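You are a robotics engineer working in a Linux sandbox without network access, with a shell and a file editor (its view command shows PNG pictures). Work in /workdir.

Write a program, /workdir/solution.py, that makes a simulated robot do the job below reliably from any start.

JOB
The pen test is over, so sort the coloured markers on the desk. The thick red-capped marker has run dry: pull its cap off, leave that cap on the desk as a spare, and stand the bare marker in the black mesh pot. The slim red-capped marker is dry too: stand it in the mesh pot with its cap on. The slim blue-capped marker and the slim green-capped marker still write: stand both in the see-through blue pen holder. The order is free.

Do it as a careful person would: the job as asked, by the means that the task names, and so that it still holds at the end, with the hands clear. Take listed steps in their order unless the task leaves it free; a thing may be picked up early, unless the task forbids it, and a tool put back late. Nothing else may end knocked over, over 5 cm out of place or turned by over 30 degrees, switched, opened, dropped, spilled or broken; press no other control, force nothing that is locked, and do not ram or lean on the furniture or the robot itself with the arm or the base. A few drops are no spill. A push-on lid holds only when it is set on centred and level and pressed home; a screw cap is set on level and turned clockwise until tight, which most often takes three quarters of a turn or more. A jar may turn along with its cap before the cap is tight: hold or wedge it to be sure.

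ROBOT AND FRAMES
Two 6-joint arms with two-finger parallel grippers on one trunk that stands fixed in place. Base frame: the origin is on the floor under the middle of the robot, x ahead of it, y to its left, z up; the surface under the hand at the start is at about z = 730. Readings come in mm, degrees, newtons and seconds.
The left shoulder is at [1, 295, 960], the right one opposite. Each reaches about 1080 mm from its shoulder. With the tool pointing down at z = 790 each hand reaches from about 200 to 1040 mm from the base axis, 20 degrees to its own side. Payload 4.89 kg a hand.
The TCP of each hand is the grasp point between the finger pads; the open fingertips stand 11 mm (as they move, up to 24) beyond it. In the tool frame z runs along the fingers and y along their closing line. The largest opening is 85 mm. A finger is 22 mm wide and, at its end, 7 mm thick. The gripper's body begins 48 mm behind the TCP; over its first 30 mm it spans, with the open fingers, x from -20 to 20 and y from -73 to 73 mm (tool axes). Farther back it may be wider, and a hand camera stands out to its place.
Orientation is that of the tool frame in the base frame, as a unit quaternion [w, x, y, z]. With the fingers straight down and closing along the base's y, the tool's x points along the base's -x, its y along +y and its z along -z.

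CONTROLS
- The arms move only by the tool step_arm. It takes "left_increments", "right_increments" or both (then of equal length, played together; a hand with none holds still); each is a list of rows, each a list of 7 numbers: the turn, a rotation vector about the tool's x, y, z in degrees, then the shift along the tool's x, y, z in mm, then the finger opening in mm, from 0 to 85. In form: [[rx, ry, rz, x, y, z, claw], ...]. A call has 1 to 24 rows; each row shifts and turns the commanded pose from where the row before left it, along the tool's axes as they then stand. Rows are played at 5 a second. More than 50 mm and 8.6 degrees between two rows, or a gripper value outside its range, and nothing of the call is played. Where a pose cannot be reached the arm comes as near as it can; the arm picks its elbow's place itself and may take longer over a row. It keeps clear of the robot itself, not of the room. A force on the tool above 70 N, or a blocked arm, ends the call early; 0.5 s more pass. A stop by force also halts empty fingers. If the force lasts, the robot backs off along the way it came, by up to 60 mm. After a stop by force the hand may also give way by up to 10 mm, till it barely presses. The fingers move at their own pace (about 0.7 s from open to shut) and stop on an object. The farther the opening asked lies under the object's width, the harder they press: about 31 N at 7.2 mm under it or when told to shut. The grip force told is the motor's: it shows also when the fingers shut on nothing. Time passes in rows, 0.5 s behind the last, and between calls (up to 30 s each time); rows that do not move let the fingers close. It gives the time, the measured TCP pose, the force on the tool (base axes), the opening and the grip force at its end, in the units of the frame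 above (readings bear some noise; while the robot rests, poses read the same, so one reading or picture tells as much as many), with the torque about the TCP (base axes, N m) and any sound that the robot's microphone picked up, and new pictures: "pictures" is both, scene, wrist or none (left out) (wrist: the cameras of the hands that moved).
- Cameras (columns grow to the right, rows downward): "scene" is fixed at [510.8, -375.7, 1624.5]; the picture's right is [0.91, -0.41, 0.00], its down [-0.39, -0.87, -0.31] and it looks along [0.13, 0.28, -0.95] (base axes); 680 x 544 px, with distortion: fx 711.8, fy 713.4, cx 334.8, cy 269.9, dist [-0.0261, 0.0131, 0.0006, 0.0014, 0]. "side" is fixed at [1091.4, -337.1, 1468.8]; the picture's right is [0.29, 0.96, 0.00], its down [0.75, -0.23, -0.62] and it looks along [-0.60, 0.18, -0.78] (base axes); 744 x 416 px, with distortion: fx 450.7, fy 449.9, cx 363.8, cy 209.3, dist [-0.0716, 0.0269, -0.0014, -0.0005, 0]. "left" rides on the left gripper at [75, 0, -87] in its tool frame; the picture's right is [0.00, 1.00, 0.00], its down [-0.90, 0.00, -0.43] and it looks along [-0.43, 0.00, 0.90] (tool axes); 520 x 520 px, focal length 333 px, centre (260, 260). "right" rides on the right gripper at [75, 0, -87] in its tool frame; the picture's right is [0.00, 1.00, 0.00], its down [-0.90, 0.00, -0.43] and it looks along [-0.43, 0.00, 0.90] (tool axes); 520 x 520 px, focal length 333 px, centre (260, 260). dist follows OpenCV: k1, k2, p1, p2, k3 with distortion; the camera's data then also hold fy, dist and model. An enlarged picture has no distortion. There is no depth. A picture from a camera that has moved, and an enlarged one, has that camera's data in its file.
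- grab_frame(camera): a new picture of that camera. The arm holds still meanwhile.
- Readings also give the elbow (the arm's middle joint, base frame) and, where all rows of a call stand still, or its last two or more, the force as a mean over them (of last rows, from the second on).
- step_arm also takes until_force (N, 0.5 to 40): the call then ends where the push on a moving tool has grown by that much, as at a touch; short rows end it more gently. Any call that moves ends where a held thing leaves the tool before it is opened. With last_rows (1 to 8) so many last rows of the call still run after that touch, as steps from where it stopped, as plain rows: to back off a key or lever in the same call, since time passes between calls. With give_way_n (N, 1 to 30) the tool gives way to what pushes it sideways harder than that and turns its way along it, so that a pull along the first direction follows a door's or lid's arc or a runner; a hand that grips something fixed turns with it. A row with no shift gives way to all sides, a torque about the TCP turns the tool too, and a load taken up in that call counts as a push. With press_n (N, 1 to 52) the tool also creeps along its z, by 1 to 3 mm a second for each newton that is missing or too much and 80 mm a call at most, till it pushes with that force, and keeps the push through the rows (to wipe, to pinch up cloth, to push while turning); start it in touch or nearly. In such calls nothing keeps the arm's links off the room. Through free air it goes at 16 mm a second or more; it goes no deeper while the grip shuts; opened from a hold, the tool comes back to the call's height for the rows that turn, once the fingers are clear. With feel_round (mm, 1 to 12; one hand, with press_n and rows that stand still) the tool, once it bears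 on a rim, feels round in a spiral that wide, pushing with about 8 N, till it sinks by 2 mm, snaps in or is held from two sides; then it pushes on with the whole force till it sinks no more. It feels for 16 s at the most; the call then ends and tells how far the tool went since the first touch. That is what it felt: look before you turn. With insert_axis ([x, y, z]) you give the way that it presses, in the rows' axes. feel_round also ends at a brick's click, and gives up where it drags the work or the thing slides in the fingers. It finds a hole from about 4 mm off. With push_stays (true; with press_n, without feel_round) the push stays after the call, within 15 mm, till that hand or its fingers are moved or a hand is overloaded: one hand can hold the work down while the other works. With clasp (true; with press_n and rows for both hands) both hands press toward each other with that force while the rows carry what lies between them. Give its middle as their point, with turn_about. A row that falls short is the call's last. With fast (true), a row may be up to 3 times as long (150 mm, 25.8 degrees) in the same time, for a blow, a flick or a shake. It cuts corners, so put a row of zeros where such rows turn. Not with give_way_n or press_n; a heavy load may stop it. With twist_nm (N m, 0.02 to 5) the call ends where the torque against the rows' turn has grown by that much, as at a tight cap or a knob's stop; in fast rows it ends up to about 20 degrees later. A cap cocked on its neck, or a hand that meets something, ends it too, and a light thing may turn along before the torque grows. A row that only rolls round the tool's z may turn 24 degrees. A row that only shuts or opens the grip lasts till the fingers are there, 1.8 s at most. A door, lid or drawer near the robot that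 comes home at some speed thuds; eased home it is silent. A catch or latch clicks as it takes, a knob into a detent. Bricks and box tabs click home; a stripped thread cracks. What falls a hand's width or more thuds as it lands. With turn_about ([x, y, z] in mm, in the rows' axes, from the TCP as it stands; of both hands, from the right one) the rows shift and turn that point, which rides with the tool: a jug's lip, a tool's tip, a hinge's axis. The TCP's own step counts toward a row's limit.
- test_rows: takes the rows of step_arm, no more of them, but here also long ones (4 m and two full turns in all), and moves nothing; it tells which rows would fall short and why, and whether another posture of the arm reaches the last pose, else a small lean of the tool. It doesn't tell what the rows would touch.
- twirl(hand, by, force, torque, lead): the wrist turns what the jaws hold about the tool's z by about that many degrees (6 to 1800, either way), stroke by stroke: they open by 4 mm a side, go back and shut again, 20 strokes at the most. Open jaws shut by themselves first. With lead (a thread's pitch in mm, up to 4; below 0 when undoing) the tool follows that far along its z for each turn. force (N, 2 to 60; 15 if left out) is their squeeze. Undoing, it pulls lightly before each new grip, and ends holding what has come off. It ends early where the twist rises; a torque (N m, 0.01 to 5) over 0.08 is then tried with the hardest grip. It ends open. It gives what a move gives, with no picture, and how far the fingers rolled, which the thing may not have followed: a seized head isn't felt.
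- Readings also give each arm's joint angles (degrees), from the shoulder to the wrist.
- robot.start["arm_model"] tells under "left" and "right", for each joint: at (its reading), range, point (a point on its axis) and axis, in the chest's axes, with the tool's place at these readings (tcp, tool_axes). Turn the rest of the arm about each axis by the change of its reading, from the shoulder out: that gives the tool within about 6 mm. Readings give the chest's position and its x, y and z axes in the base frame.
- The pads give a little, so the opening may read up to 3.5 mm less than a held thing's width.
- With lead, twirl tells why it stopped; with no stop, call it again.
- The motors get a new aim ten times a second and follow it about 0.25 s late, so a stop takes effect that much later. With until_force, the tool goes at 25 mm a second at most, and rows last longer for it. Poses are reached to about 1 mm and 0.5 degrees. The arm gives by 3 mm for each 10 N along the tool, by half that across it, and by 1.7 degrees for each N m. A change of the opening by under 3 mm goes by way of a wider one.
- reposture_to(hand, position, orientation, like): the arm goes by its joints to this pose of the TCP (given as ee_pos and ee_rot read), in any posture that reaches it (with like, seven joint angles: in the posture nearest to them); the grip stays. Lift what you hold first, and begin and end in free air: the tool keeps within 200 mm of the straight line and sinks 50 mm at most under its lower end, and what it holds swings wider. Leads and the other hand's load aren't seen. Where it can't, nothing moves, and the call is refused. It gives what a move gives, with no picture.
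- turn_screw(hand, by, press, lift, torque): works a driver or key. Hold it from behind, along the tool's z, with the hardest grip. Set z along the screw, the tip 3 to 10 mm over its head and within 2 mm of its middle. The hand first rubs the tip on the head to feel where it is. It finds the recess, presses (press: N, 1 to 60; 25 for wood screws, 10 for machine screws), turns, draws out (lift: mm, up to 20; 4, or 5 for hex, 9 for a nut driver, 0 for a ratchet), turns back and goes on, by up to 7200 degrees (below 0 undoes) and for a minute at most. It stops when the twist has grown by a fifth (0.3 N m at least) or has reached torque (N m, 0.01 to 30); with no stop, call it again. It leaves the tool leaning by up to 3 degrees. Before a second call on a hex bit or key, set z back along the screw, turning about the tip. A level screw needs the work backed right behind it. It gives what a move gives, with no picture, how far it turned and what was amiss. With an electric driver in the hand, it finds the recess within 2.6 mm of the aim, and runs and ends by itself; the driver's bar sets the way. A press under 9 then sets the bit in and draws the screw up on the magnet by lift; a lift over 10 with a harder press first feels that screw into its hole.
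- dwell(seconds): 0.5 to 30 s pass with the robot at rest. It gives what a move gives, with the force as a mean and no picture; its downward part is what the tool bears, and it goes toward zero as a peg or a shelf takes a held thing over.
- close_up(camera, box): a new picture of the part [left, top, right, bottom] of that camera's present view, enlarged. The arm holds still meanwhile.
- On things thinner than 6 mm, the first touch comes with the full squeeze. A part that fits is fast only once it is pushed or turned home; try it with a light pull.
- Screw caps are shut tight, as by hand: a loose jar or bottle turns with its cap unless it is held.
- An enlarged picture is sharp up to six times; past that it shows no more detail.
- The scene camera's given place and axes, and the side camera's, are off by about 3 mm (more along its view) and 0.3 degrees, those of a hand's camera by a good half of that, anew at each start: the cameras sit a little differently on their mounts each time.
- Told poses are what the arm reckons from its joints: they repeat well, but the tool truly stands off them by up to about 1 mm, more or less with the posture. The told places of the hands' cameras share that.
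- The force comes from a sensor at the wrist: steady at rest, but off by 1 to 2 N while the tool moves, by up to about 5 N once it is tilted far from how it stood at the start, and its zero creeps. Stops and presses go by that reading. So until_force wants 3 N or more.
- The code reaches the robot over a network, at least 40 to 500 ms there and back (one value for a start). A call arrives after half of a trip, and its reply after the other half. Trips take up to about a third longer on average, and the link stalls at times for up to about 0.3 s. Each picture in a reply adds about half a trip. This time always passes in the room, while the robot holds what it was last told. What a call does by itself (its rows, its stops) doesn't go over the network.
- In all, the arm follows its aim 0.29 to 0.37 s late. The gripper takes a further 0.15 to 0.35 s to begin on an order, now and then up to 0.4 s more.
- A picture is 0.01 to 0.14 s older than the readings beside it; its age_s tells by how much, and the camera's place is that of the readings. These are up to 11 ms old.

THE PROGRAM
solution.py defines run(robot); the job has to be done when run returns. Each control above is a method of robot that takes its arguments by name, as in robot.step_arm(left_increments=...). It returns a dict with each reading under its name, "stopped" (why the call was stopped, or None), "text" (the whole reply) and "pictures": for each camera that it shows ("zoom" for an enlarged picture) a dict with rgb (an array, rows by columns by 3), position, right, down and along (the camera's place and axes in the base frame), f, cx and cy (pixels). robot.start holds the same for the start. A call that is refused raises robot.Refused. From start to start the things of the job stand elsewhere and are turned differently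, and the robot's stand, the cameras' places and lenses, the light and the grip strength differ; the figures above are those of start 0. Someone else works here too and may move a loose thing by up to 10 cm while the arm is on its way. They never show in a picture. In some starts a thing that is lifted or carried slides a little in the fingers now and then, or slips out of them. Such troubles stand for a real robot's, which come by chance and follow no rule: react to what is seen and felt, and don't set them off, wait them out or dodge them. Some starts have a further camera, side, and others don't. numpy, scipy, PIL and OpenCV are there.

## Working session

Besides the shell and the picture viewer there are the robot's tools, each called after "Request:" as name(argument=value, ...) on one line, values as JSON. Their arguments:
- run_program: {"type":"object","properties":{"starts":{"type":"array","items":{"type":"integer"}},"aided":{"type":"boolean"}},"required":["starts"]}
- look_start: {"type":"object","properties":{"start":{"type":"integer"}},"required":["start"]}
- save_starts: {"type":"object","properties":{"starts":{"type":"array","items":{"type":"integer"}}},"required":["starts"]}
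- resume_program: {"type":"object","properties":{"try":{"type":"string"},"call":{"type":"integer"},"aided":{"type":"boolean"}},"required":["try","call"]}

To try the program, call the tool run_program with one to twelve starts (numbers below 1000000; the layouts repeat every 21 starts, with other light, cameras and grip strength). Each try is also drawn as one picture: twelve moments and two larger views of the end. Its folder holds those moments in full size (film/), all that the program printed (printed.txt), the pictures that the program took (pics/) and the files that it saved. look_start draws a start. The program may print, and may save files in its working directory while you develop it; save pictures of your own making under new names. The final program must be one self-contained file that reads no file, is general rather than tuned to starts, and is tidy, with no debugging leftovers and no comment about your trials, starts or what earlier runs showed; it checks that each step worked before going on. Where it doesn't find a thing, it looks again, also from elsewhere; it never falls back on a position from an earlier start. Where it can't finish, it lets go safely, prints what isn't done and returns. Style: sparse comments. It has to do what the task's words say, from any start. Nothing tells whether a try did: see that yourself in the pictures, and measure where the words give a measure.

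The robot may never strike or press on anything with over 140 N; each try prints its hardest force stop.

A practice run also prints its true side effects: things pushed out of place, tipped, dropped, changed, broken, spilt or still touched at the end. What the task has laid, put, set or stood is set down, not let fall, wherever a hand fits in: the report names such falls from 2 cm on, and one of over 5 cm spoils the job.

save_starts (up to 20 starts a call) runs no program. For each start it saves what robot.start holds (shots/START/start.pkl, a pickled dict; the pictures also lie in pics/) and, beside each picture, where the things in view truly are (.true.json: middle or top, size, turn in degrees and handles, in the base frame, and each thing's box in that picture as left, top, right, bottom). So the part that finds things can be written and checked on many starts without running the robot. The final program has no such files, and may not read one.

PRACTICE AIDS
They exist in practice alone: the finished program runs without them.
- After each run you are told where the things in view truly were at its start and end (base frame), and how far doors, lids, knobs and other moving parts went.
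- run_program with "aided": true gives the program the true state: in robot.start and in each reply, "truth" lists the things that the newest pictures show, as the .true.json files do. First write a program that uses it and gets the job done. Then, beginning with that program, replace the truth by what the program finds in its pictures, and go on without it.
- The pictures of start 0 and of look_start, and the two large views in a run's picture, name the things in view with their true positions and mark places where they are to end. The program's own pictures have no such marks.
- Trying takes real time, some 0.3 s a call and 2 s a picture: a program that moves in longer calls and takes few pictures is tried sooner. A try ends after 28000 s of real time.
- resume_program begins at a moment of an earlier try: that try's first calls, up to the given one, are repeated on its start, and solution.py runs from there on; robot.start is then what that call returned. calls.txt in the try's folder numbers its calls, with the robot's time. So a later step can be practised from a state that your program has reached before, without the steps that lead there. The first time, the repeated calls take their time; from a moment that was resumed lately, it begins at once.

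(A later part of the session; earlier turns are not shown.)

```bash
cd /workdir; cat src/a_geom.py src/b_see.py
```

```text
"""Sorts the markers on the desk into the mesh pot and the blue pen holder.

Each round surveys the desk and takes one step: pull the cap off, stand a marker in its
container, or first shift a hemmed-in marker to a free spot. Units: mm, degrees, N.
"""
from collections import namedtuple
from contextlib import suppress
from functools import cached_property

import cv2
import numpy as np
from scipy import ndimage
from scipy.spatial.transform import Rotation

UP = np.array([0.0, 0.0, 1.0])
DESK = 730.0
FLOOR = DESK + 4
RIM = {"pot": DESK + 98, "holder": DESK + 109}
POT_RADIUS, HOLDER_RADIUS, COMPARTMENT = 38.5, 45.0, 25.0
CAMERA = np.array([75.0, 0.0, -87.0])

# `tip` is where the coloured part begins, measured from the butt.
Kind = namedtuple("Kind", "title colour radius length tip home")
KINDS = {
    "thick": Kind("thick red marker", "red", 8.5, 138.5, 94.5, None),
    "bare": Kind("bare thick marker", "red", 8.5, 129.0, 121.0, "pot"),
    "cap": Kind("spare cap", "red", 8.5, 44.0, 0.0, None),
    "red": Kind("slim red marker", "red", 6.5, 136.0, 93.0, "pot"),
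    "green": Kind("slim green marker", "green", 6.5, 136.0, 93.0, "holder"),
    "blue": Kind("slim blue marker", "blue", 6.5, 136.0, 93.0, "holder"),
}
Rod = namedtuple("Rod", "name butt axis error", defaults=[0.0])
Cup = namedtuple("Cup", "centre turn error")


class Trouble(Exception):
    """A step did not go as planned."""


def unit(v):
    v = np.asarray(v, float)
    return v / (np.linalg.norm(v, axis=-1, keepdims=True) + 1e-12)


def norm(v):
    return np.sqrt(np.sum(np.square(v), axis=-1))


def dot(a, b):
    return np.sum(a * b, axis=-1)


def ramp(v, low, high):
    return np.clip((v - low) / (high - low), 0, 1)


def cos_sin(degrees):
    angle = np.radians(degrees)[..., None]
    return np.cos(angle), np.sin(angle)


def heading(degrees):
    cos, sin = cos_sin(degrees)
    return np.concatenate([cos, sin, 0 * cos], -1)


def bearing(v):
    return np.degrees(np.arctan2(v[..., 1], v[..., 0]))


def at_height(xy, z):
    xy = np.asarray(xy, float)[..., :2]
    return np.concatenate([xy, np.full_like(xy[..., :1], z)], -1)


def frame(z, x):
    """Axes with the given z and with x as near to the given x as can be."""
    z, x = np.broadcast_arrays(unit(z), unit(x))
    y = unit(np.cross(z, x))
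    return np.stack([np.cross(y, z), y, z], -1)


def turn_between(a, b):
    return Rotation.from_matrix(np.swapaxes(a, -1, -2) @ b).as_rotvec(degrees=True)


def grid(*axes):
    return np.stack(np.meshgrid(*axes, indexing="ij"), -1).reshape(-1, len(axes)).astype(float)


def ring(radius, count):
    return radius * heading(np.arange(count) * 360 / count)


def climb(score, starts, steps, rounds):
    """Hill climb from several starts with shrinking steps; gives the ends, best first."""
    moves = grid(*[[0, -1, 1]] * len(steps)) * steps
    rows = np.arange(len(starts))
    for k in range(rounds):
        tries = starts[:, None] + moves * 0.7 ** k
        values = score(tries.reshape(-1, len(steps))).reshape(len(starts), -1)
        starts, best = tries[rows, values.argmax(1)], values.max(1)
    order = np.argsort(-best)
    return starts[order], best[order]


def peaks(places, values, count, apart):
    """The best places that lie some way apart."""
    chosen, values = [], values.copy()
    while len(chosen) < count and np.isfinite(values.max()):
        chosen.append(places[values.argmax()])
        values[norm(places[:, :2] - chosen[-1][:2]) < apart] = -np.inf
    return np.array(chosen)


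# Shapes are chains of balls: rows of x, y, z, radius.

def chain(a, b, radius, count):
    a, b = np.asarray(a, float), np.asarray(b, float)
    centres = a[..., None, :] + np.linspace(0, 1, count)[:, None] * (b - a)[..., None, :]
    return np.concatenate([centres, np.full_like(centres[..., :1], radius)], -1)


def rod_balls(rod):
    kind = KINDS[rod.name]
    ends = [rod.butt + s * rod.axis for s in (kind.radius - 2, kind.length - kind.radius + 2)]
    return chain(*ends, kind.radius, 16)


def fingertip(gap):
    """How far the fingertips stand beyond the TCP at this opening."""
    return np.sqrt(57.5 ** 2 - (gap / 2 - 5.7) ** 2) - 33


FINGER_BALLS = 30


def gripper_balls(gap):
    """The gripper in the tool frame, the fingers first."""
    tip, half = fingertip(gap), gap / 2
    pivot, knuckle = (half + 20, tip - 46), (56.5 + 0.075 * gap, -64 - 0.27 * gap)
    pads = [chain((x, half + 4, tip - 3), (x, half + 4, tip - 31), 4, 5) for x in (-8, 0, 8)]
    links = [chain((0, half + 8, tip - 11), (0, half + 9, tip - 34), 5.5, 4),
             chain((0, 42, -80), (0, 30, -86), 12, 2),
             chain((0, 16, -70), (0, 16, -85), 22, 2),
             chain((-44, 8, -89), (-44, 8, -110), 14, 2)]
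    for x in (-1, 1):
        links += [chain((7 * x, *pivot), (7 * x, *knuckle), 7.5, 6),
                  chain((7 * x, half + 7, tip - 41), (13 * x, 13, -70), 7.5, 5)]
    sides = [np.concatenate(part) * (1, y, 1, 1) for part in (pads, links) for y in (-1, 1)]
    collar = np.column_stack([at_height(ring(28, 8), -104), np.full(8, 12)])
    return np.concatenate(sides + [collar, chain((0, 0, -125), (0, 0, -265), 41, 7),
                                   [(52, 0, -114, 10), (81, 0, -98, 26)]])


def placed(balls, position, axes):
    centres = position[..., None, :] + balls[:, :3] @ np.swapaxes(axes, -1, -2)
    return np.concatenate([centres, np.broadcast_to(balls[:, 3:], centres[..., :1].shape)], -1)


def gap_between(balls, others):
    """For each set of balls, the least distance to the other balls."""
    a, b = balls[..., :3], others[:, :3]
    squares = dot(a, a)[..., None] + dot(b, b) - 2 * a @ b.T
    return (np.sqrt(np.maximum(squares, 0)) - others[:, 3] - balls[..., 3:]).min((-1, -2))


class Linkage:
    """Kinematics of one arm, elbow up. The right arm mirrors the left."""

    UPPER, FORE, ASIDE, WRIST, TOOL = 425.0, 392.0, 134.0, 100.0, 242.0
    ACROSS = 290.0
    LOW = np.array([-120, -60, 18, -50, 24, -166])
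    HIGH = np.array([120, 100, 152, 250, 150, 166])

    def __init__(self, start, name):
        self.mirror = np.array([1.0, 1.0 if name == "left" else -1.0, 1.0])
        self.base = np.add(start["chest position"], start["arm_model"][name]["point"][0])

    def joints(self, position, axes):
        """Joint angles for tool poses; NaN where a pose is out of reach."""
        x, z = axes[..., 0] * self.mirror, axes[..., 2] * self.mirror
        centre = (position - self.base) * self.mirror - self.TOOL * z
        with np.errstate(invalid="ignore"):
            out = np.sqrt(dot(centre[..., :2], centre[..., :2]) - self.ASIDE ** 2)
            swing = bearing(centre) + np.degrees(np.arctan2(self.ASIDE, out))
            ahead, aside = heading(swing), heading(swing + 90)
            pitch = np.arctan2(-dot(z, ahead), -z[..., 2])
            link = np.cos(pitch)[..., None] * ahead - np.sin(pitch)[..., None] * UP
            u, v = out - self.WRIST * np.cos(pitch), centre[..., 2] + self.WRIST * np.sin(pitch)
            elbow = np.arccos((u * u + v * v - self.UPPER ** 2 - self.FORE ** 2)
                              / (2 * self.UPPER * self.FORE))
            lift = np.arctan2(u, v) - np.arctan2(self.FORE * np.sin(elbow),
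                                                 self.UPPER + self.FORE * np.cos(elbow))
            angles = [-np.radians(swing), lift, elbow, lift + elbow - pitch,
                      np.arccos(-dot(z, aside)),
                      np.arctan2(dot(x, np.cross(z, link)), -dot(x, link))]
        return np.degrees(np.stack(angles, -1))

    def slack(self, joints, position):
        """Degrees to the nearest end of the working range, or cm to the other arm's side."""
        degrees = np.nan_to_num(np.minimum(joints - self.LOW, self.HIGH - joints).min(-1), nan=-99)
        return np.minimum(degrees, (position[..., 1] * self.mirror[1] + self.ACROSS) / 10)

    def forward(self, joints):
        """Tool position, tool axes and the balls of the arm's links."""
        swing, lift, bend, wrist, side, roll = np.moveaxis(joints, -1, 0)
        ahead, aside = heading(-swing) * self.mirror, heading(90 - swing) * self.mirror

        def pitched(angle):
            cos, sin = cos_sin(angle)
            return sin * ahead + cos * UP

        elbow = self.base + self.UPPER * pitched(lift) - 7 * aside
        first = elbow + self.FORE * pitched(lift + bend)
        second = first - (self.ASIDE - 7) * aside
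        link = pitched(lift + bend - wrist + 90)
        centre = second + self.WRIST * link
        cos, sin = cos_sin(side)
        z = -sin * pitched(lift + bend - wrist) - cos * aside
        cos, sin = cos_sin(roll)
        x = -cos * link + sin * np.cross(z, link) * self.mirror[1]
        balls = [chain(self.base - 138 * aside, elbow - 131 * aside, 66, 7),
                 chain(elbow - 65 * aside, elbow, 66, 2), chain(elbow, first, 50, 9)[..., 1:, :],
                 chain(first + 15 * aside, second, 48, 5),
                 chain(second - 18 * link, centre - 25 * link, 48, 3)]
        return centre + self.TOOL * z, frame(z, x), np.concatenate(balls, -2)


class View:
    """One picture with its colours scaled so that the desk always looks the same."""

    WOOD = np.array([100, 82, 34], np.float32)

    def __init__(self, picture, on_hand, robot_balls, gain=None):
        self.picture, self.on_hand = picture, on_hand
        self.origin = np.asarray(picture["position"], float)
        self.axes = np.column_stack([picture[k] for k in ("right", "down", "along")])
        raw = picture["rgb"].astype(np.float32)
        hue, saturation, value = cv2.split(cv2.cvtColor(raw / 255, cv2.COLOR_RGB2HSV))
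        wood = (hue > 25) & (hue < 62) & (saturation > 0.45) & (value > 0.16)
        if wood.mean() > 0.04:
            gain = self.WOOD / np.median(raw[wood], 0)
        self.gain = np.ones(3, np.float32) if gain is None else gain
        self.glare = ramp(raw.min(2), 205, 235)
        self.rgb = cv2.GaussianBlur(raw * self.gain, (0, 0), 0.6)
        self.rgb[self.outline(robot_balls)] = np.nan
        self.r, self.g, self.b = cv2.split(self.rgb)

    def unmasked(self):
        return View(self.picture, self.on_hand, np.zeros((0, 4)), self.gain)

    def pixels(self, points):
        p = self.picture
        local = ((points - self.origin) @ self.axes).astype(np.float32)
        depth = np.maximum(local[..., 2], 1)
        x, y = np.clip(local[..., 0] / depth, -9, 9), np.clip(local[..., 1] / depth, -9, 9)
        if p.get("dist") is not None:
            k1, k2, p1, p2, k3 = map(float, p["dist"])
            rr = np.minimum(x * x + y * y, 1.5)
            scale = 1 + rr * (k1 + rr * (k2 + rr * k3))
            x, y = (x * scale + 2 * p1 * x * y + p2 * (rr + 2 * x * x),
                    y * scale + 2 * p2 * x * y + p1 * (rr + 2 * y * y))
        return p["f"] * x + p["cx"] - 0.5, p.get("fy", p["f"]) * y + p["cy"] - 0.5

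    def outline(self, balls):
        """Mask of the pixels that these balls cover."""
        mask = np.zeros(self.glare.shape, np.uint8)
        balls = balls[(balls[:, :3] - self.origin) @ self.axes[:, 2] > balls[:, 3] + 5]
        sight = unit(balls[:, :3] - self.origin)
        rims = balls[:, None, :3] + balls[:, None, 3:] * (
            ring(1, 12) @ np.swapaxes(frame(sight, self.axes[:, 0]), 1, 2))
        for polygon in np.stack(self.pixels(rims), -1):
            cv2.fillConvexPoly(mask, np.round(polygon).astype(np.int32), 1)
        return mask > 0

    def sample(self, image, points):
        """Values of the image where the points appear; NaN where they cannot be seen."""
        count = points.size // 3
        maps = [np.resize(m.astype(np.float32), (count // 1024 + 1, 1024))
                for m in self.pixels(points)]
        values = cv2.remap(image, *maps, cv2.INTER_LINEAR, borderValue=(np.nan,) * 4)
        return values.reshape(-1, *image.shape[2:])[:count].reshape(
            points.shape[:-1] + image.shape[2:])

    def error(self, point):
        """Roughly how far off a place measured in this view may be."""
        sight = point - self.origin
        slant = norm(sight) / max(abs(sight[2]), 1)
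        return slant * (1 + 0.004 * norm(sight) if self.on_hand else 2.5 + 0.005 * norm(sight))

    @cached_property
    def tone(self):
        return np.log(self.rgb + 12)

    @cached_property
    def red(self):
        return ramp((self.r - np.maximum(self.g, 1.3 * self.b)) / (self.r + 8), 0.3, 0.56)

    @cached_property
    def green(self):
        return ramp((self.g - np.maximum(self.r, self.b)) / (self.g + 8), 0.05, 0.3)

    @cached_property
    def blue(self):
        return ramp((self.b - np.maximum(self.r, 1.15 * self.g)) / (self.b + 8), 0.08, 0.33)

    @cached_property
    def teal(self):
        cool = ramp((np.minimum(self.g, self.b) - self.r) / (self.g + 8), -0.02, 0.14)
        return cool * (1 - self.blue) * (1 - self.green)

    @cached_property
    def white(self):
        neutral = ramp(self.b / (self.r + 8), 0.48, 0.8) * ramp(self.r / (self.b + 8), 0.55, 0.7)
        return neutral * ramp(self.rgb.min(2), 40, 80) * (1 - self.glare)

    @cached_property
    def dark(self):
        neutral = ramp((self.b + 6) / (self.r + 6), 0.55, 0.75) * (1 - self.blue)
        return neutral * ramp((self.r + 6) / (self.g + 6), 0.68, 0.8) * ramp(self.r, 130, 90)

    @cached_property
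    def wood(self):
        r, g, b = cv2.split(cv2.blur(self.rgb, (3, 3)))
        total = r + g + b + 10
        return (ramp((g - b) / total, 0.13, 0.16) * ramp(abs((r - g) / total - 0.08), 0.06, 0.04)
                * ramp(total, 55, 75))


def seen_mean(values, share=0.6):
    """Mean of what is seen along the last axis, lowered where less than this share is seen."""
    seen = np.isfinite(values)
    return np.where(seen, values, 0).sum(-1) / np.maximum(seen.sum(-1), share * values.shape[-1])


AREA_X, AREA_Y, CELL = np.arange(280, 1180, 3.0), np.arange(-720, 480, 3.0), 3.0
AREA = at_height(grid(AREA_X, AREA_Y), 0).reshape(len(AREA_X), len(AREA_Y), 3)


def seeds(view, image, height, size, level, limit):
    """Places at this height where the image is high over a patch of this size."""
    flat = view.sample(image, AREA + height * UP)
    seen = np.isfinite(flat).astype(np.float32)
    box = (int(size / CELL) | 1,) * 2
    patch = cv2.blur(np.nan_to_num(flat), box) / np.maximum(cv2.blur(seen, box), 0.6)
    places = AREA[patch > level][:, :2]
    return places[::len(places) // limit + 1]


def strip(view, butt, axis, radius, spots):
    """Points on and beside the side of a rod that faces the camera; spots are (along, across)."""
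    across = unit(np.cross(axis, butt - view.origin))
    bulge = np.sqrt(np.maximum(radius ** 2 - spots[:, 1] ** 2, 0))
    return butt[:, None] + np.column_stack([spots, bulge]) @ np.stack(
        [axis, across, np.cross(axis, across)], 1)


def rod_score(view, name, butt, axis, margin=1.3):
    """How well the picture shows this kind of rod at these poses: about 0.9 at best."""
    kind = KINDS[name]
    colour = getattr(view, kind.colour)
    inner, outer = kind.radius - margin, kind.radius + margin

    def mean(image, *parts):
        spots = np.concatenate([grid(*part) for part in parts])
        return seen_mean(view.sample(image, strip(view, butt, axis, kind.radius, spots)))

    if name == "bare":
        barrel = np.linspace(3, 92, 10)
        body = mean(view.white, (barrel, [-inner, inner]), ([margin], [-4, 0, 4]),
                    ([99, 104, 110], [-3, 3]))
        around = mean(view.white, (barrel, [-outer, outer]), ([-margin], [-4, 0, 4]),
                      ([101, 107, 113], [-9, 9]), ([134, 138], [0]))
        nib = mean(colour, ([122, 124, 126], [0])) - mean(colour, ([123, 127], [-6, 6]), ([135], [0]))
        return (body - around) * (0.55 + 0.45 * ramp(nib, 0, 0.6))
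    cap = np.linspace(kind.tip + 4, kind.length - 16, 4)
    ends = [kind.tip + margin, kind.length - 2 * margin]
    inside = mean(colour, (cap, [-inner, inner]), (ends, [-3, 3]))
    outside = mean(colour, (cap, [-outer, outer]), ([kind.tip - margin, kind.length + margin], [-3, 3]))
    if name == "cap":
        return inside - outside
    barrel = np.linspace(4, kind.tip - 3, 8)
    either = np.maximum(view.white, colour)
    body = mean(either, (barrel, [-inner, inner]), ([margin], [-3, 3]))
    around = mean(either, (barrel, [-outer, outer]), ([-margin], [-3, 3]))
    plain = mean(view.white, ([3, kind.tip - 3, kind.tip - 8], [-3, 3]))
    return np.maximum(inside - outside, 0) * (0.2 + 0.25 * plain + 0.55 * (body - around))


def pivot_of(name):
    """The middle of the coloured part, measured from the butt."""
    return (KINDS[name].tip + KINDS[name].length) / 2


def place_of(thing):
    return thing.centre if isinstance(thing, Cup) else thing.butt + pivot_of(thing.name) * thing.axis


def lying_pose(name, params):
    axis = heading(params[:, 2])
    return at_height(params, DESK + KINDS[name].radius) - pivot_of(name) * axis, axis


def fit_lying(view, name, starts):
    """Refines guesses (x, y, bearing) of a lying rod; gives (score, rod), best first."""
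    for margin, steps, rounds in ((2.5, (2.5, 2.5, 3), 5), (1.3, (1, 1, 1), 6)):
        starts, scores = climb(lambda p: rod_score(view, name, *lying_pose(name, p), margin),
                               starts, steps, rounds)
    return [(score, Rod(name, butt, axis, view.error(butt + pivot_of(name) * axis)))
            for score, butt, axis in zip(scores, *lying_pose(name, starts))]


def find_lying(view, name):
    kind = KINDS[name]
    size, level, step = (3, 0.05, 4.0) if name == "bare" else (9, 0.55, 8.0)
    places = seeds(view, getattr(view, kind.colour), DESK + kind.radius, size, level, 900)
    if not len(places):
        return []
    turns = np.arange(0, 360, step)
    tries = np.column_stack([np.repeat(places, len(turns), 0), np.tile(turns, len(places))])
    starts = peaks(tries, rod_score(view, name, *lying_pose(name, tries), 2.8), 4, 25)
    return fit_lying(view, name, np.concatenate([starts, starts + (0, 0, 180)]))


def print_on(view, name, butt, axis):
    """The pattern of the label along a rod, as a unit vector."""
    radius, along = KINDS[name].radius, np.arange(1.5, 76 if name == "bare" else 99, 0.75)
    spots = grid(along, np.linspace(-0.7, 0.7, 5) * radius)
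    tone = view.sample(view.tone, strip(view, butt, axis, radius, spots)).reshape(len(butt), len(along), -1)
    return unit(np.tanh(2 * np.nan_to_num(tone[:, 3:] - tone[:, :-3])).reshape(len(butt), -1))


def find_held(view, load, pattern, position, axes):
    """Where a rod with this pattern sits in the fingers now, in the tool frame, with its score."""
    view = view.unmasked()
    kind = KINDS[load.name]
    radius, colour = kind.radius, getattr(view, kind.colour)
    along = dot(fingertip(13) * UP - load.butt, load.axis) + 6
    hold, across = load.butt + along * load.axis, np.cross([0, 1, 0], load.axis)
    shaft, end = grid(np.linspace(5, 56, 14), [-1, 1]), grid([0], np.linspace(-0.6, 0.6, 5) * radius)
    if load.name == "bare":
        inside, outside = grid([122.5, 127], [-1, 1]), grid([118.5, 131], [-1, 1])
    else:
        inside, outside = grid([95, 99, 131], [-4.5, 0, 4.5]), grid([91, 89.5, 140], [-4.5, 0, 4.5])

    def pose(params):
        cos, sin = cos_sin(params[:, 0])
        axis = cos * load.axis + sin * across
        return hold + params[:, 2:] * (0, 1, 0) - (along + params[:, 1:2]) * axis, axis

    def score(params, margin, weight):
        butt, axis = pose(params)
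        butt, axis = position + butt @ axes.T, axis @ axes.T

        def at(image, spots):
            return view.sample(image, strip(view, butt, axis, radius, spots))

        def edge(spots, step):
            change = abs(at(view.tone, spots + margin * step) - at(view.tone, spots - margin * step))
            return seen_mean(ramp(change.sum(-1), 0.15, 1.0))

        sides, beyond = (edge(spots * (1, radius), spots * (0, 1))
                         for spots in (shaft, grid([-4, -7, -10, -13], [-1, 1])))
        top = seen_mean(at(colour, inside)) - seen_mean(at(colour, outside))
        value = 0.35 * sides + 0.2 * edge(end, np.array([1.5, 0])) - 0.1 * beyond + 0.45 * top
        if weight:
            value += weight * (print_on(view, load.name, butt, axis) @ pattern - value)
        return value - abs(params) @ (0.002, 0.002, 0.005)

    tries = grid(np.arange(-36, 37, 1.0), np.arange(-24, 25, 1.5), [-2, -1, 0, 1, 2])
    tries = tries[np.argsort(-score(tries, 1.2, 0))[:1200]]
    starts = np.concatenate([peaks(tries, score(tries, 1.2, 0.5), 4, 3), np.zeros((1, 3))])
    best, scores = climb(lambda p: score(p, 0.7, 0.5), starts, (0.6, 0.8, 0.6), 5)
    butt, axis = pose(best[:1] * (1, 1, 0))
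    return scores[0], Rod(load.name, butt[0], axis[0])


def find_standing(views, name, cup):
    """The likeliest pose of a marker that stands in its container, with its score."""
    kind = KINDS[name]
    coloured = np.linspace(122, 127, 3) if name == "bare" else np.linspace(108, 132, 5)
    plain = np.linspace(70, 114, 6) if name == "bare" else np.linspace(55, 89, 4)
    images = []
    for view in views:
        reach = 0.5 * view.error(cup.centre) * view.picture["f"] / norm(cup.centre - view.origin)
        kernel = np.ones((2 * int(reach) + 1,) * 2, np.uint8)
        colour = getattr(view, kind.colour)
        pale = view.white if name == "bare" else np.maximum(view.white, colour)
        images.append([cv2.dilate(np.nan_to_num(im), kernel) + 0 * im for im in (colour, pale)])

    def pose(params):
        butt = at_height(cup.centre[:2] + params[:, :2], FLOOR)
        return butt, unit(cup.centre + at_height(params[:, 2:], 0) - butt)

    def score(params):
        butt, axis = pose(params)
        tops, bodies = [], []
        for view, (colour, pale) in zip(views, images):
            for found, image, spots in ((tops, colour, coloured), (bodies, pale, plain)):
                across = [0] if name == "bare" and image is colour else [-3, 3]
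                found.append(view.sample(image, strip(view, butt, axis, 0, grid(spots, across))))
        top, body = seen_mean(np.hstack(tops)), seen_mean(np.hstack(bodies))
        if kind.home == "holder":
            value = top - 0.004 * norm(params[:, :2] - params[:, 2:])
        else:
            value = 0.35 * top + 0.65 * body if name == "bare" else top * (0.7 + 0.3 * body)
        outside = np.maximum(norm(params[:, :2]), norm(params[:, 2:])) - 33
        return value - 0.05 * np.maximum(outside, 0)

    tries = grid(*[np.arange(-30, 31, step) for step in (15, 15, 5, 5)])
    starts = tries[np.argsort(-score(tries))[:5]]
    best, scores = climb(score, starts, (5, 5, 2, 2), 4)
    butt, axis = pose(best[:1])
    return scores[0], Rod(name, butt[0], axis[0])


def rim_contrast(view, name, params, width=2.4):
    """Contrast at points of the pot's dark rim, or of the pale top edges of the holder's dividers."""
    centre = at_height(params, RIM[name] - 1)[:, None]
    if name == "pot":
        inner, rim, outer = (view.sample(view.r, centre + ring(POT_RADIUS + d, 36)) for d in (-4, 0, 4))
        return (1.5 * np.clip((outer - rim) / (outer + 10), -0.2, 0.5)
                + 0.5 * np.clip((inner - rim) / (inner + 10), -0.2, 0.5))
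    along = heading(params[:, 2:] + (0, 90, 180, 270))[:, :, None]
    across = width * np.cross(UP, along)
    edges = centre[:, None] + np.arange(6, 40, 5.0)[:, None] * along
    pale = view.b + view.g - view.r
    left, top, right = (view.sample(pale, edges + side * across) for side in (-1, 0, 1))
    ridge = (top - 0.75 * np.maximum(left, right) - 0.25 * np.minimum(left, right)) / (top + 40)
    return np.clip(4 * ridge, -0.3, 1).reshape(len(params), -1)


def cup_score(view, name, params, width=2.4):
    """The rim's contrast, above the pot's dark floor or the holder's teal body."""
    floor = at_height(params, FLOOR)[:, None]
    if name == "pot":
        body = view.sample(view.dark, floor + np.concatenate([ring(14, 5), ring(30, 10)]))
    else:
        body = view.sample(view.teal, floor + np.concatenate(
            [ring(18, 6) + 5 * UP, ring(8, 3) + 45 * UP, ring(4, 3) + 85 * UP]))
    return seen_mean(rim_contrast(view, name, params, width)) * ramp(seen_mean(body), 0.18, 0.65)


def rim_in_place(view, name, cup):
    """How well a close view of part of the rim shows it at its known place."""
    tries = np.r_[cup.centre[:2], cup.turn] + grid(*[np.arange(-4, 4.1)] * 2, [-2, 0, 2])
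    contrast = rim_contrast(view, name, tries)
    return seen_mean(contrast, 0.2).max() if np.isfinite(contrast).mean() > 0.2 else np.inf


def find_cup(view, name, near=None):
    """Searches the whole view, or round a known place; gives (score, cup), best first."""
    if near is not None:
        places = near.centre[:2] + grid(*[np.arange(-12, 13, 2)] * 2)
    elif name == "pot":
        places = seeds(view, view.dark, FLOOR, 50, 0.45, 20000)
    else:
        places = seeds(view, view.teal, DESK + 60, 20, 0.55, 20000)
        hubs = at_height(places, 0)[:, None] + np.outer([FLOOR, 815, 836], UP)
        places = places[np.argsort(-seen_mean(view.sample(view.teal, hubs)))[:700]]
    if not len(places):
        return []
    turns, steps = ([0.0], (1.5, 1.5, 0)) if name == "pot" else (np.arange(0, 90, 6.0), (1.2, 1.2, 2.5))
    tries = np.column_stack([np.repeat(places, len(turns), 0), np.tile(turns, len(places))])
    starts = peaks(tries, cup_score(view, name, tries, 3.5), 6, 5)
    best, scores = climb(lambda p: cup_score(view, name, p), starts, steps, 7)
    return [(value, Cup(centre, turn % 90, view.error(centre)))
            for value, centre, turn in zip(scores, at_height(best, RIM[name]), best[:, 2])]
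```

```bash
cd /workdir; cat src/c_world.py src/d_hands.py; cat /tmp/f1.txt | tail -40
```

```text
def same_place(a, b):
    aligned = isinstance(a, Cup) or abs(dot(a.axis, b.axis)) > 0.9
    return aligned and norm(place_of(a) - place_of(b)) < 8 + a.error + b.error


def confirms(score, cup, known):
    """Whether a sighting counts: a faint one does if it matches the known container closely."""
    turned = abs((cup.turn - known.turn + 45) % 90 - 45)
    return score > 0.35 or (score > 0.18 and turned < 5 and norm(cup.centre - known.centre) < 7)


def support(thing, finds):
    """The summed scores of the views that show something at this place."""
    return sum(max([s for s, other in found if same_place(thing, other)], default=0)
               for found in finds)


def agreed(finds, least):
    """The sharpest sighting at the place that the views support best, or None."""
    sure = [thing for found in finds for score, thing in found if score > least]
    if not sure:
        return None
    best = max(sure, key=lambda thing: support(thing, finds))
    there = [(s, thing) for found in finds for s, thing in found if same_place(best, thing)]
    top = max(s for s, _ in there)
    return min((thing for s, thing in there if s > 0.75 * top), key=lambda thing: thing.error)


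def from_rod(points, rod):
    """Distance of points from a rod's surface."""
    kind = KINDS[rod.name]
    along = np.clip((points - rod.butt) @ rod.axis, 3, kind.length - 3)
    return norm(points - rod.butt - along[..., None] * rod.axis) - kind.radius


class World:
    """What is known of the desk: the job's things, the other clutter and the wall."""

    LEVELS = (3, 20, 36, 52, 68, 84)

    def __init__(self):
        self.lying, self.standing, self.cups = {}, {}, {}
        self.doubted = []
        self.wall = -np.inf
        self.edge = None
        self.to_clutter = np.full((len(self.LEVELS), *AREA.shape[:2]), 999.0)
        self.to_unknown = np.zeros(AREA.shape[:2])

    @staticmethod
    def cell(points):
        return (np.clip((points[..., 0] - AREA_X[0]) / CELL + 0.5, 0, len(AREA_X) - 1).astype(int),
                np.clip((points[..., 1] - AREA_Y[0]) / CELL + 0.5, 0, len(AREA_Y) - 1).astype(int))

    def outline_desk(self, views):
        wood = sum(view.sample(view.wood, AREA + DESK * UP) > 0.5 for view in views if view.on_hand)
        labels, count = ndimage.label(ndimage.binary_opening(wood > 0, iterations=3))
        if count:
            points = AREA[labels == 1 + np.bincount(labels.ravel())[1:].argmax()][:, :2]
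            if self.edge is not None:
                points = np.concatenate([points, self.edge[:, 0]])
            self.edge = cv2.convexHull(points.astype(np.float32))
            self.wall = self.edge[:, 0, 1].min() - 3

    def inset(self, points):
        """How far points lie inside the desk's outline."""
        if self.edge is None:
            return np.full(points.shape[:-1], np.inf)
        corners = at_height(self.edge[:, 0], 0)
        inward = unit(np.cross(UP, np.roll(corners, -1, 0) - corners))
        return (points @ inward.T - dot(corners, inward)).min(-1)

    def on_desk(self, thing):
        return self.inset(place_of(thing)) > (25 if isinstance(thing, Cup) else -15)

    def locate_cup(self, views, name):
        finds = [[f for f in find_cup(view, name) if self.on_desk(f[1])] for view in views]
        return agreed(finds, 0.3)

    def plausible(self, rod):
        """Whether a rod could lie here: on the desk, and not inside anything known."""
        line = rod_balls(rod)[:, :3]
        clear = all(norm((line - cup.centre)[:, :2]).min() > 32 for cup in self.cups.values())
        apart = all(np.mean(from_rod(line, other) < 0) < 0.4 for other in self.lying.values())
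        return clear and apart and self.on_desk(rod)

    def locate_rods(self, views, names):
        finds = {name: [find_lying(view, name) for view in views] for name in names}
        self.lying = {}
        for name in names:
            rival = finds.get({"red": "thick", "thick": "red"}.get(name))
            doubts = [rod for rod in self.doubted if rod.name == name]
            fair = [[(score * 0.75 ** sum(same_place(rod, d) for d in doubts), rod)
                     for score, rod in found if score > 0.15 and self.plausible(rod)
                     and not (rival and support(rod, rival) > support(rod, finds[name]))]
                    for found in finds[name]]
            rod = agreed(fair, 0.45 if name == "bare" else 0.36)
            if rod:
                self.lying[name] = rod

    def known_balls(self):
        walls = [chain(at_height(cup.centre + spot, DESK + 10), cup.centre + spot - 10 * UP, 22, 5)
                 for cup in self.cups.values() for spot in [0 * UP, *ring(26, 8)]]
        rods = [rod_balls(rod) for rod in (*self.lying.values(), *self.standing.values())]
        return np.concatenate(walls + rods + [np.zeros((0, 4))])

    def map_clutter(self, views):
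        """Carves away all space through which some view sees bare desk."""
        points = AREA + (DESK + np.array(self.LEVELS))[:, None, None, None] * UP
        bare, blocked = np.zeros((2, *points.shape[:-1]), int)
        for view in views:
            error = 3.0 if view.on_hand else 8.0
            hidden = view.outline(self.known_balls() + (0, 0, 0, error + 2))
            hidden |= np.isnan(view.wood) | (view.glare > 0.5)
            wood = cv2.medianBlur(((view.wood > 0.5) | hidden).astype(np.uint8), 3)
            reach = int(round(error * view.picture["f"] / (view.origin[2] - DESK) * 0.8))
            wood = cv2.erode(wood, np.ones((2 * reach + 1,) * 2, np.uint8)).astype(np.float32)
            wood[hidden] = np.nan
            values = view.sample(wood, points)
            bare += values > 0.5
            blocked += values <= 0.5
        taken = np.logical_and.accumulate((bare == 0) & (blocked >= 2))
        taken = ndimage.binary_opening(taken, np.ones((1, 2, 2)))
        taken[:, 0, 0] = True
        self.to_clutter = CELL * np.stack([ndimage.distance_transform_edt(~t) for t in taken])
        seen_bare = ndimage.binary_closing(bare[0] > 0)
        self.to_unknown = CELL * ndimage.distance_transform_edt(seen_bare)

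    def room(self, points, skip=None, pad=0.0):
        """Distance of points from the wall, the job's markers and the containers, less a pad."""
        distance = points[..., 1] - self.wall
        for name, cup in self.cups.items():
            out = np.hypot(points[..., 0] - cup.centre[0], points[..., 1] - cup.centre[1])
            side = abs(out - POT_RADIUS) - 1.5 if name == "pot" else out - HOLDER_RADIUS
            if name != skip:
                distance = np.minimum(distance, np.hypot(
                    np.maximum(side, 0), np.maximum(points[..., 2] - RIM[name], 0)) - pad)
        low = points[..., 2] < DESK + 230
        for rod in (*self.lying.values(), *self.standing.values()):
            if rod.name != skip:
                distance[low] = np.minimum(distance[low], from_rod(points[low], rod))
        return distance

    def clutter(self, points):
        """Distance of points from the other things, as far as the views bound them."""
        tops = DESK + np.array(self.LEVELS[1:] + (self.LEVELS[-1] + 10,))
        beside = np.moveaxis(self.to_clutter[(slice(None), *self.cell(points))], 0, -1)
        return np.hypot(beside, np.maximum(points[..., 2:] - tops, 0)).min(-1)


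class Hands:
    """Moves the two arms and takes pictures."""

    def __init__(self, robot):
        self.robot, self.reading = robot, robot.start
        self.links = {hand: Linkage(robot.start, hand) for hand in ("right", "left")}
        self.opening = dict.fromkeys(self.links, 85.0)
        self.load = dict.fromkeys(self.links)
        self.fixed_cameras = [c for c in robot.start["pictures"] if c not in self.links]
        self.gains = {}
        self.popped = False

    def pose(self, hand):
        w, x, y, z = self.reading[hand + "_ee_rot"]
        return np.array(self.reading[hand + "_ee_pos"], float), Rotation.from_quat([x, y, z, w]).as_matrix()

    def gap(self, hand):
        return float(np.clip(self.reading[hand + "_finger_gap"], 0, 85))

    def joints(self, hand):
        return np.delete(self.reading[hand + "_joint angles"], 2)

    def balls(self, hand):
        links = self.links[hand].forward(self.joints(hand))[2]
        return np.concatenate([placed(gripper_balls(self.gap(hand)), *self.pose(hand)), links])

    def holds(self, hand):
        load = self.load[hand]
        return load is not None and self.gap(hand) > 2 * KINDS[load.name].radius - 7

    def look(self, camera):
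        picture = self.robot.grab_frame(camera=camera)["pictures"][camera]
        loads = [rod_balls(in_base(load, *self.pose(hand))) + (0, 0, 0, 2)
                 for hand, load in self.load.items() if load and hand == camera]
        balls = np.concatenate([self.balls(hand) for hand in self.links] + loads)
        view = View(picture, camera in self.links, balls, self.gains.get(camera))
        self.gains[camera] = view.gain
        return view

    def play(self, paths, touch=None):
        """Plays a list of poses for each given hand. True where it ended at a touch."""
        rows = {}
        for hand, path in paths.items():
            poses = [self.pose(hand), *path]
            rows[hand + "_increments"] = [
                np.r_[turn_between(a, b), (q - p) @ a, self.opening[hand]].tolist()
                for (p, a), (q, b) in zip(poses, poses[1:])]
        guard = {"until_force": touch} if touch else {}
        for first in range(0, len(path), 24):
            part = {key: value[first:first + 24] for key, value in rows.items()}
            self.reading = self.robot.step_arm(**part, **guard, pictures="none")
            stopped = self.reading["stopped"]
            self.popped |= "pop" in str(self.reading.get("heard"))
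            for hand, load in self.load.items():
                if load and not self.holds(hand):
                    self.load[hand] = None
                    raise Trouble(f"the {KINDS[load.name].title} left the fingers")
            if stopped and touch:
                return True
            if stopped:
                raise Trouble(stopped)
        for hand, path in paths.items():
            position, axes = self.pose(hand)
            if norm(position - path[-1][0]) > 8 or norm(turn_between(axes, path[-1][1])) > 3:
                raise Trouble(f"the {hand} hand fell short")
        return False

    def line(self, hand, position, axes=None, step=35.0, touch=None):
        start = self.pose(hand)
        path = straight(start, (position, start[1] if axes is None else axes), step)
        return self.play({hand: path}, touch)

    def shift(self, hand, by, **options):
        return self.line(hand, self.pose(hand)[0] + by, **options)

    def fingers(self, hand, opening):
        self.opening[hand] = float(opening)
        if opening > 0:
            self.load[hand] = None
        self.play({hand: [self.pose(hand)]})


def straight(start, goal, step):
    """Poses along a straight line, without the start."""
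    turn = turn_between(start[1], goal[1])
    count = int(max(norm(goal[0] - start[0]) / step, norm(turn) / 7)) + 1
    return [(start[0] + f * (goal[0] - start[0]),
             start[1] @ Rotation.from_rotvec(f * turn, degrees=True).as_matrix())
            for f in np.arange(1, count + 1) / count]


def by_joints(link, start, goal, arch, step):
    """Poses along an even turn of all joints, the shoulder raised midway; None if out of reach."""
    a, b = link.joints(*start), link.joints(*goal)
    if not np.isfinite(a + b).all():
        return None

    def poses(shares):
        raised = np.outer(arch * np.sin(np.pi * shares), [0, 1, 0, 1, 0, 0])
        return link.forward(a + shares[:, None] * (b - a) - raised)[:2]

    shares = np.linspace(0, 1, 60)
    position, axes = poses(shares)
    effort = np.maximum(norm(np.diff(position, axis=0)), 5.5 * norm(turn_between(axes[:-1], axes[1:])))
    done = np.r_[0, np.cumsum(effort + 1e-6)] / step
    return list(zip(*poses(np.interp(np.linspace(0, done[-1], int(done[-1]) + 2)[1:], done, shares))))

189 OK  calls 142 15s worst -3.7 steps 9 {} {} [] 
190 OK  calls 127 15s worst -5.1 steps 8 {} {} [] 
191 OK  calls 142 13s worst -6.0 steps 9 {} {} [] 
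192 OK  calls 143 14s worst -6.0 steps 9 {} {} [] 
193 OK  calls 142 20s worst -3.8 steps 9 {} {} [] 
194 OK  calls 142 16s worst -3.5 steps 9 {} {} [] 
195 OK  calls 142 23s worst -3.7 steps 9 {} {} [] 
196 OK  calls 143 38s worst -7.3 steps 9 {} {} [] 
197 OK  calls 142 18s worst -4.3 steps 9 {} {} [] 
198 OK  calls 142 33s worst -5.7 steps 9 {} {} [] 
199 OK  calls 142 16s worst -3.8 steps 9 {} {} [] 
200 OK  calls 127 23s worst -6.4 steps 8 {} {} [] 
201 OK  calls 142 21s worst -3.2 steps 9 {} {} [] 
202 OK  calls 142 21s worst -7.9 steps 9 {} {} [] 
203 OK  calls 142 21s worst -3.4 steps 9 {} {} [] 
204 OK  calls 158 23s worst -3.5 steps 10 {} {} [] 
205 OK  calls 142 26s worst -6.0 steps 9 {} {} [] 
206 OK  calls 126 13s worst -3.7 steps 8 {} {} [] 
207 OK  calls 142 22s worst -5.9 steps 9 {} {} [] 
208 OK  calls 126 18s worst -2.9 steps 8 {} {} [] 
209 OK  calls 142 30s worst -3.6 steps 9 {} {} [] 
210 OK  calls 160 77s worst -13.0 steps 10 {'slip thick': 1, 'slip red': 1} {'the thick red marker left the fingers': 1, 'the slim red marker left the fingers': 1} [] 
211 OK  calls 224 60s worst -7.9 steps 14 {'slip red': 4, 'slip green': 1} {'the slim red marker left the fingers': 4, 'the slim green marker left the fingers': 1} [] 
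212 OK  calls 142 22s worst -3.3 steps 9 {} {} [] 
213 OK  calls 157 16s worst -6.3 steps 10 {'slip green': 1} {'the slim green marker left the fingers': 1} [] 
214 OK  calls 177 24s worst -4.3 steps 11 {'slip bare': 1, 'slip green': 1} {'the bare thick marker left the fingers': 1, 'the slim green marker left the fingers': 1} [] 
215 OK  calls 190 63s worst -10.8 steps 12 {'slip bare': 1, 'slip red': 1} {'the bare thick marker left the fingers': 1, 'the slim red marker left the fingers': 1} [] 
216 OK  calls 190 42s worst -3.9 steps 12 {'slip bare': 2} {'the bare thick marker left the fingers': 2} [] 
217 OK  calls 158 25s worst -7.3 steps 10 {} {} [] 
218 OK  calls 205 33s worst -5.2 steps 13 {'slip red': 1, 'slip blue': 2} {'the slim red marker left the fingers': 1, 'the slim blue marker left the fingers': 2} [] 
219 OK  calls 141 16s worst -6.8 steps 9 {'slip red': 1} {'the slim red marker left the fingers': 1} [] 
220 OK  calls 144 17s worst -4.3 steps 9 {'slip thick': 1} {'the thick red marker left the fingers': 1} [] 
221 OK  calls 158 33s worst -16.5 steps 10 {'slip red': 1} {'the slim red marker left the fingers': 1} [] 
222 OK  calls 142 15s worst -2.9 steps 9 {} {} [] 
223 OK  calls 203 22s worst -8.2 steps 13 {'slip blue': 3} {'the slim blue marker left the fingers': 3} [] 
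224 OK  calls 176 21s worst -2.1 steps 11 {'slip green': 2} {'the slim green marker left the fingers': 2} [] 
225 OK  calls 142 22s worst -3.3 steps 9 {} {} [] 
226 OK  calls 142 13s worst -5.9 steps 9 {} {} [] 
```

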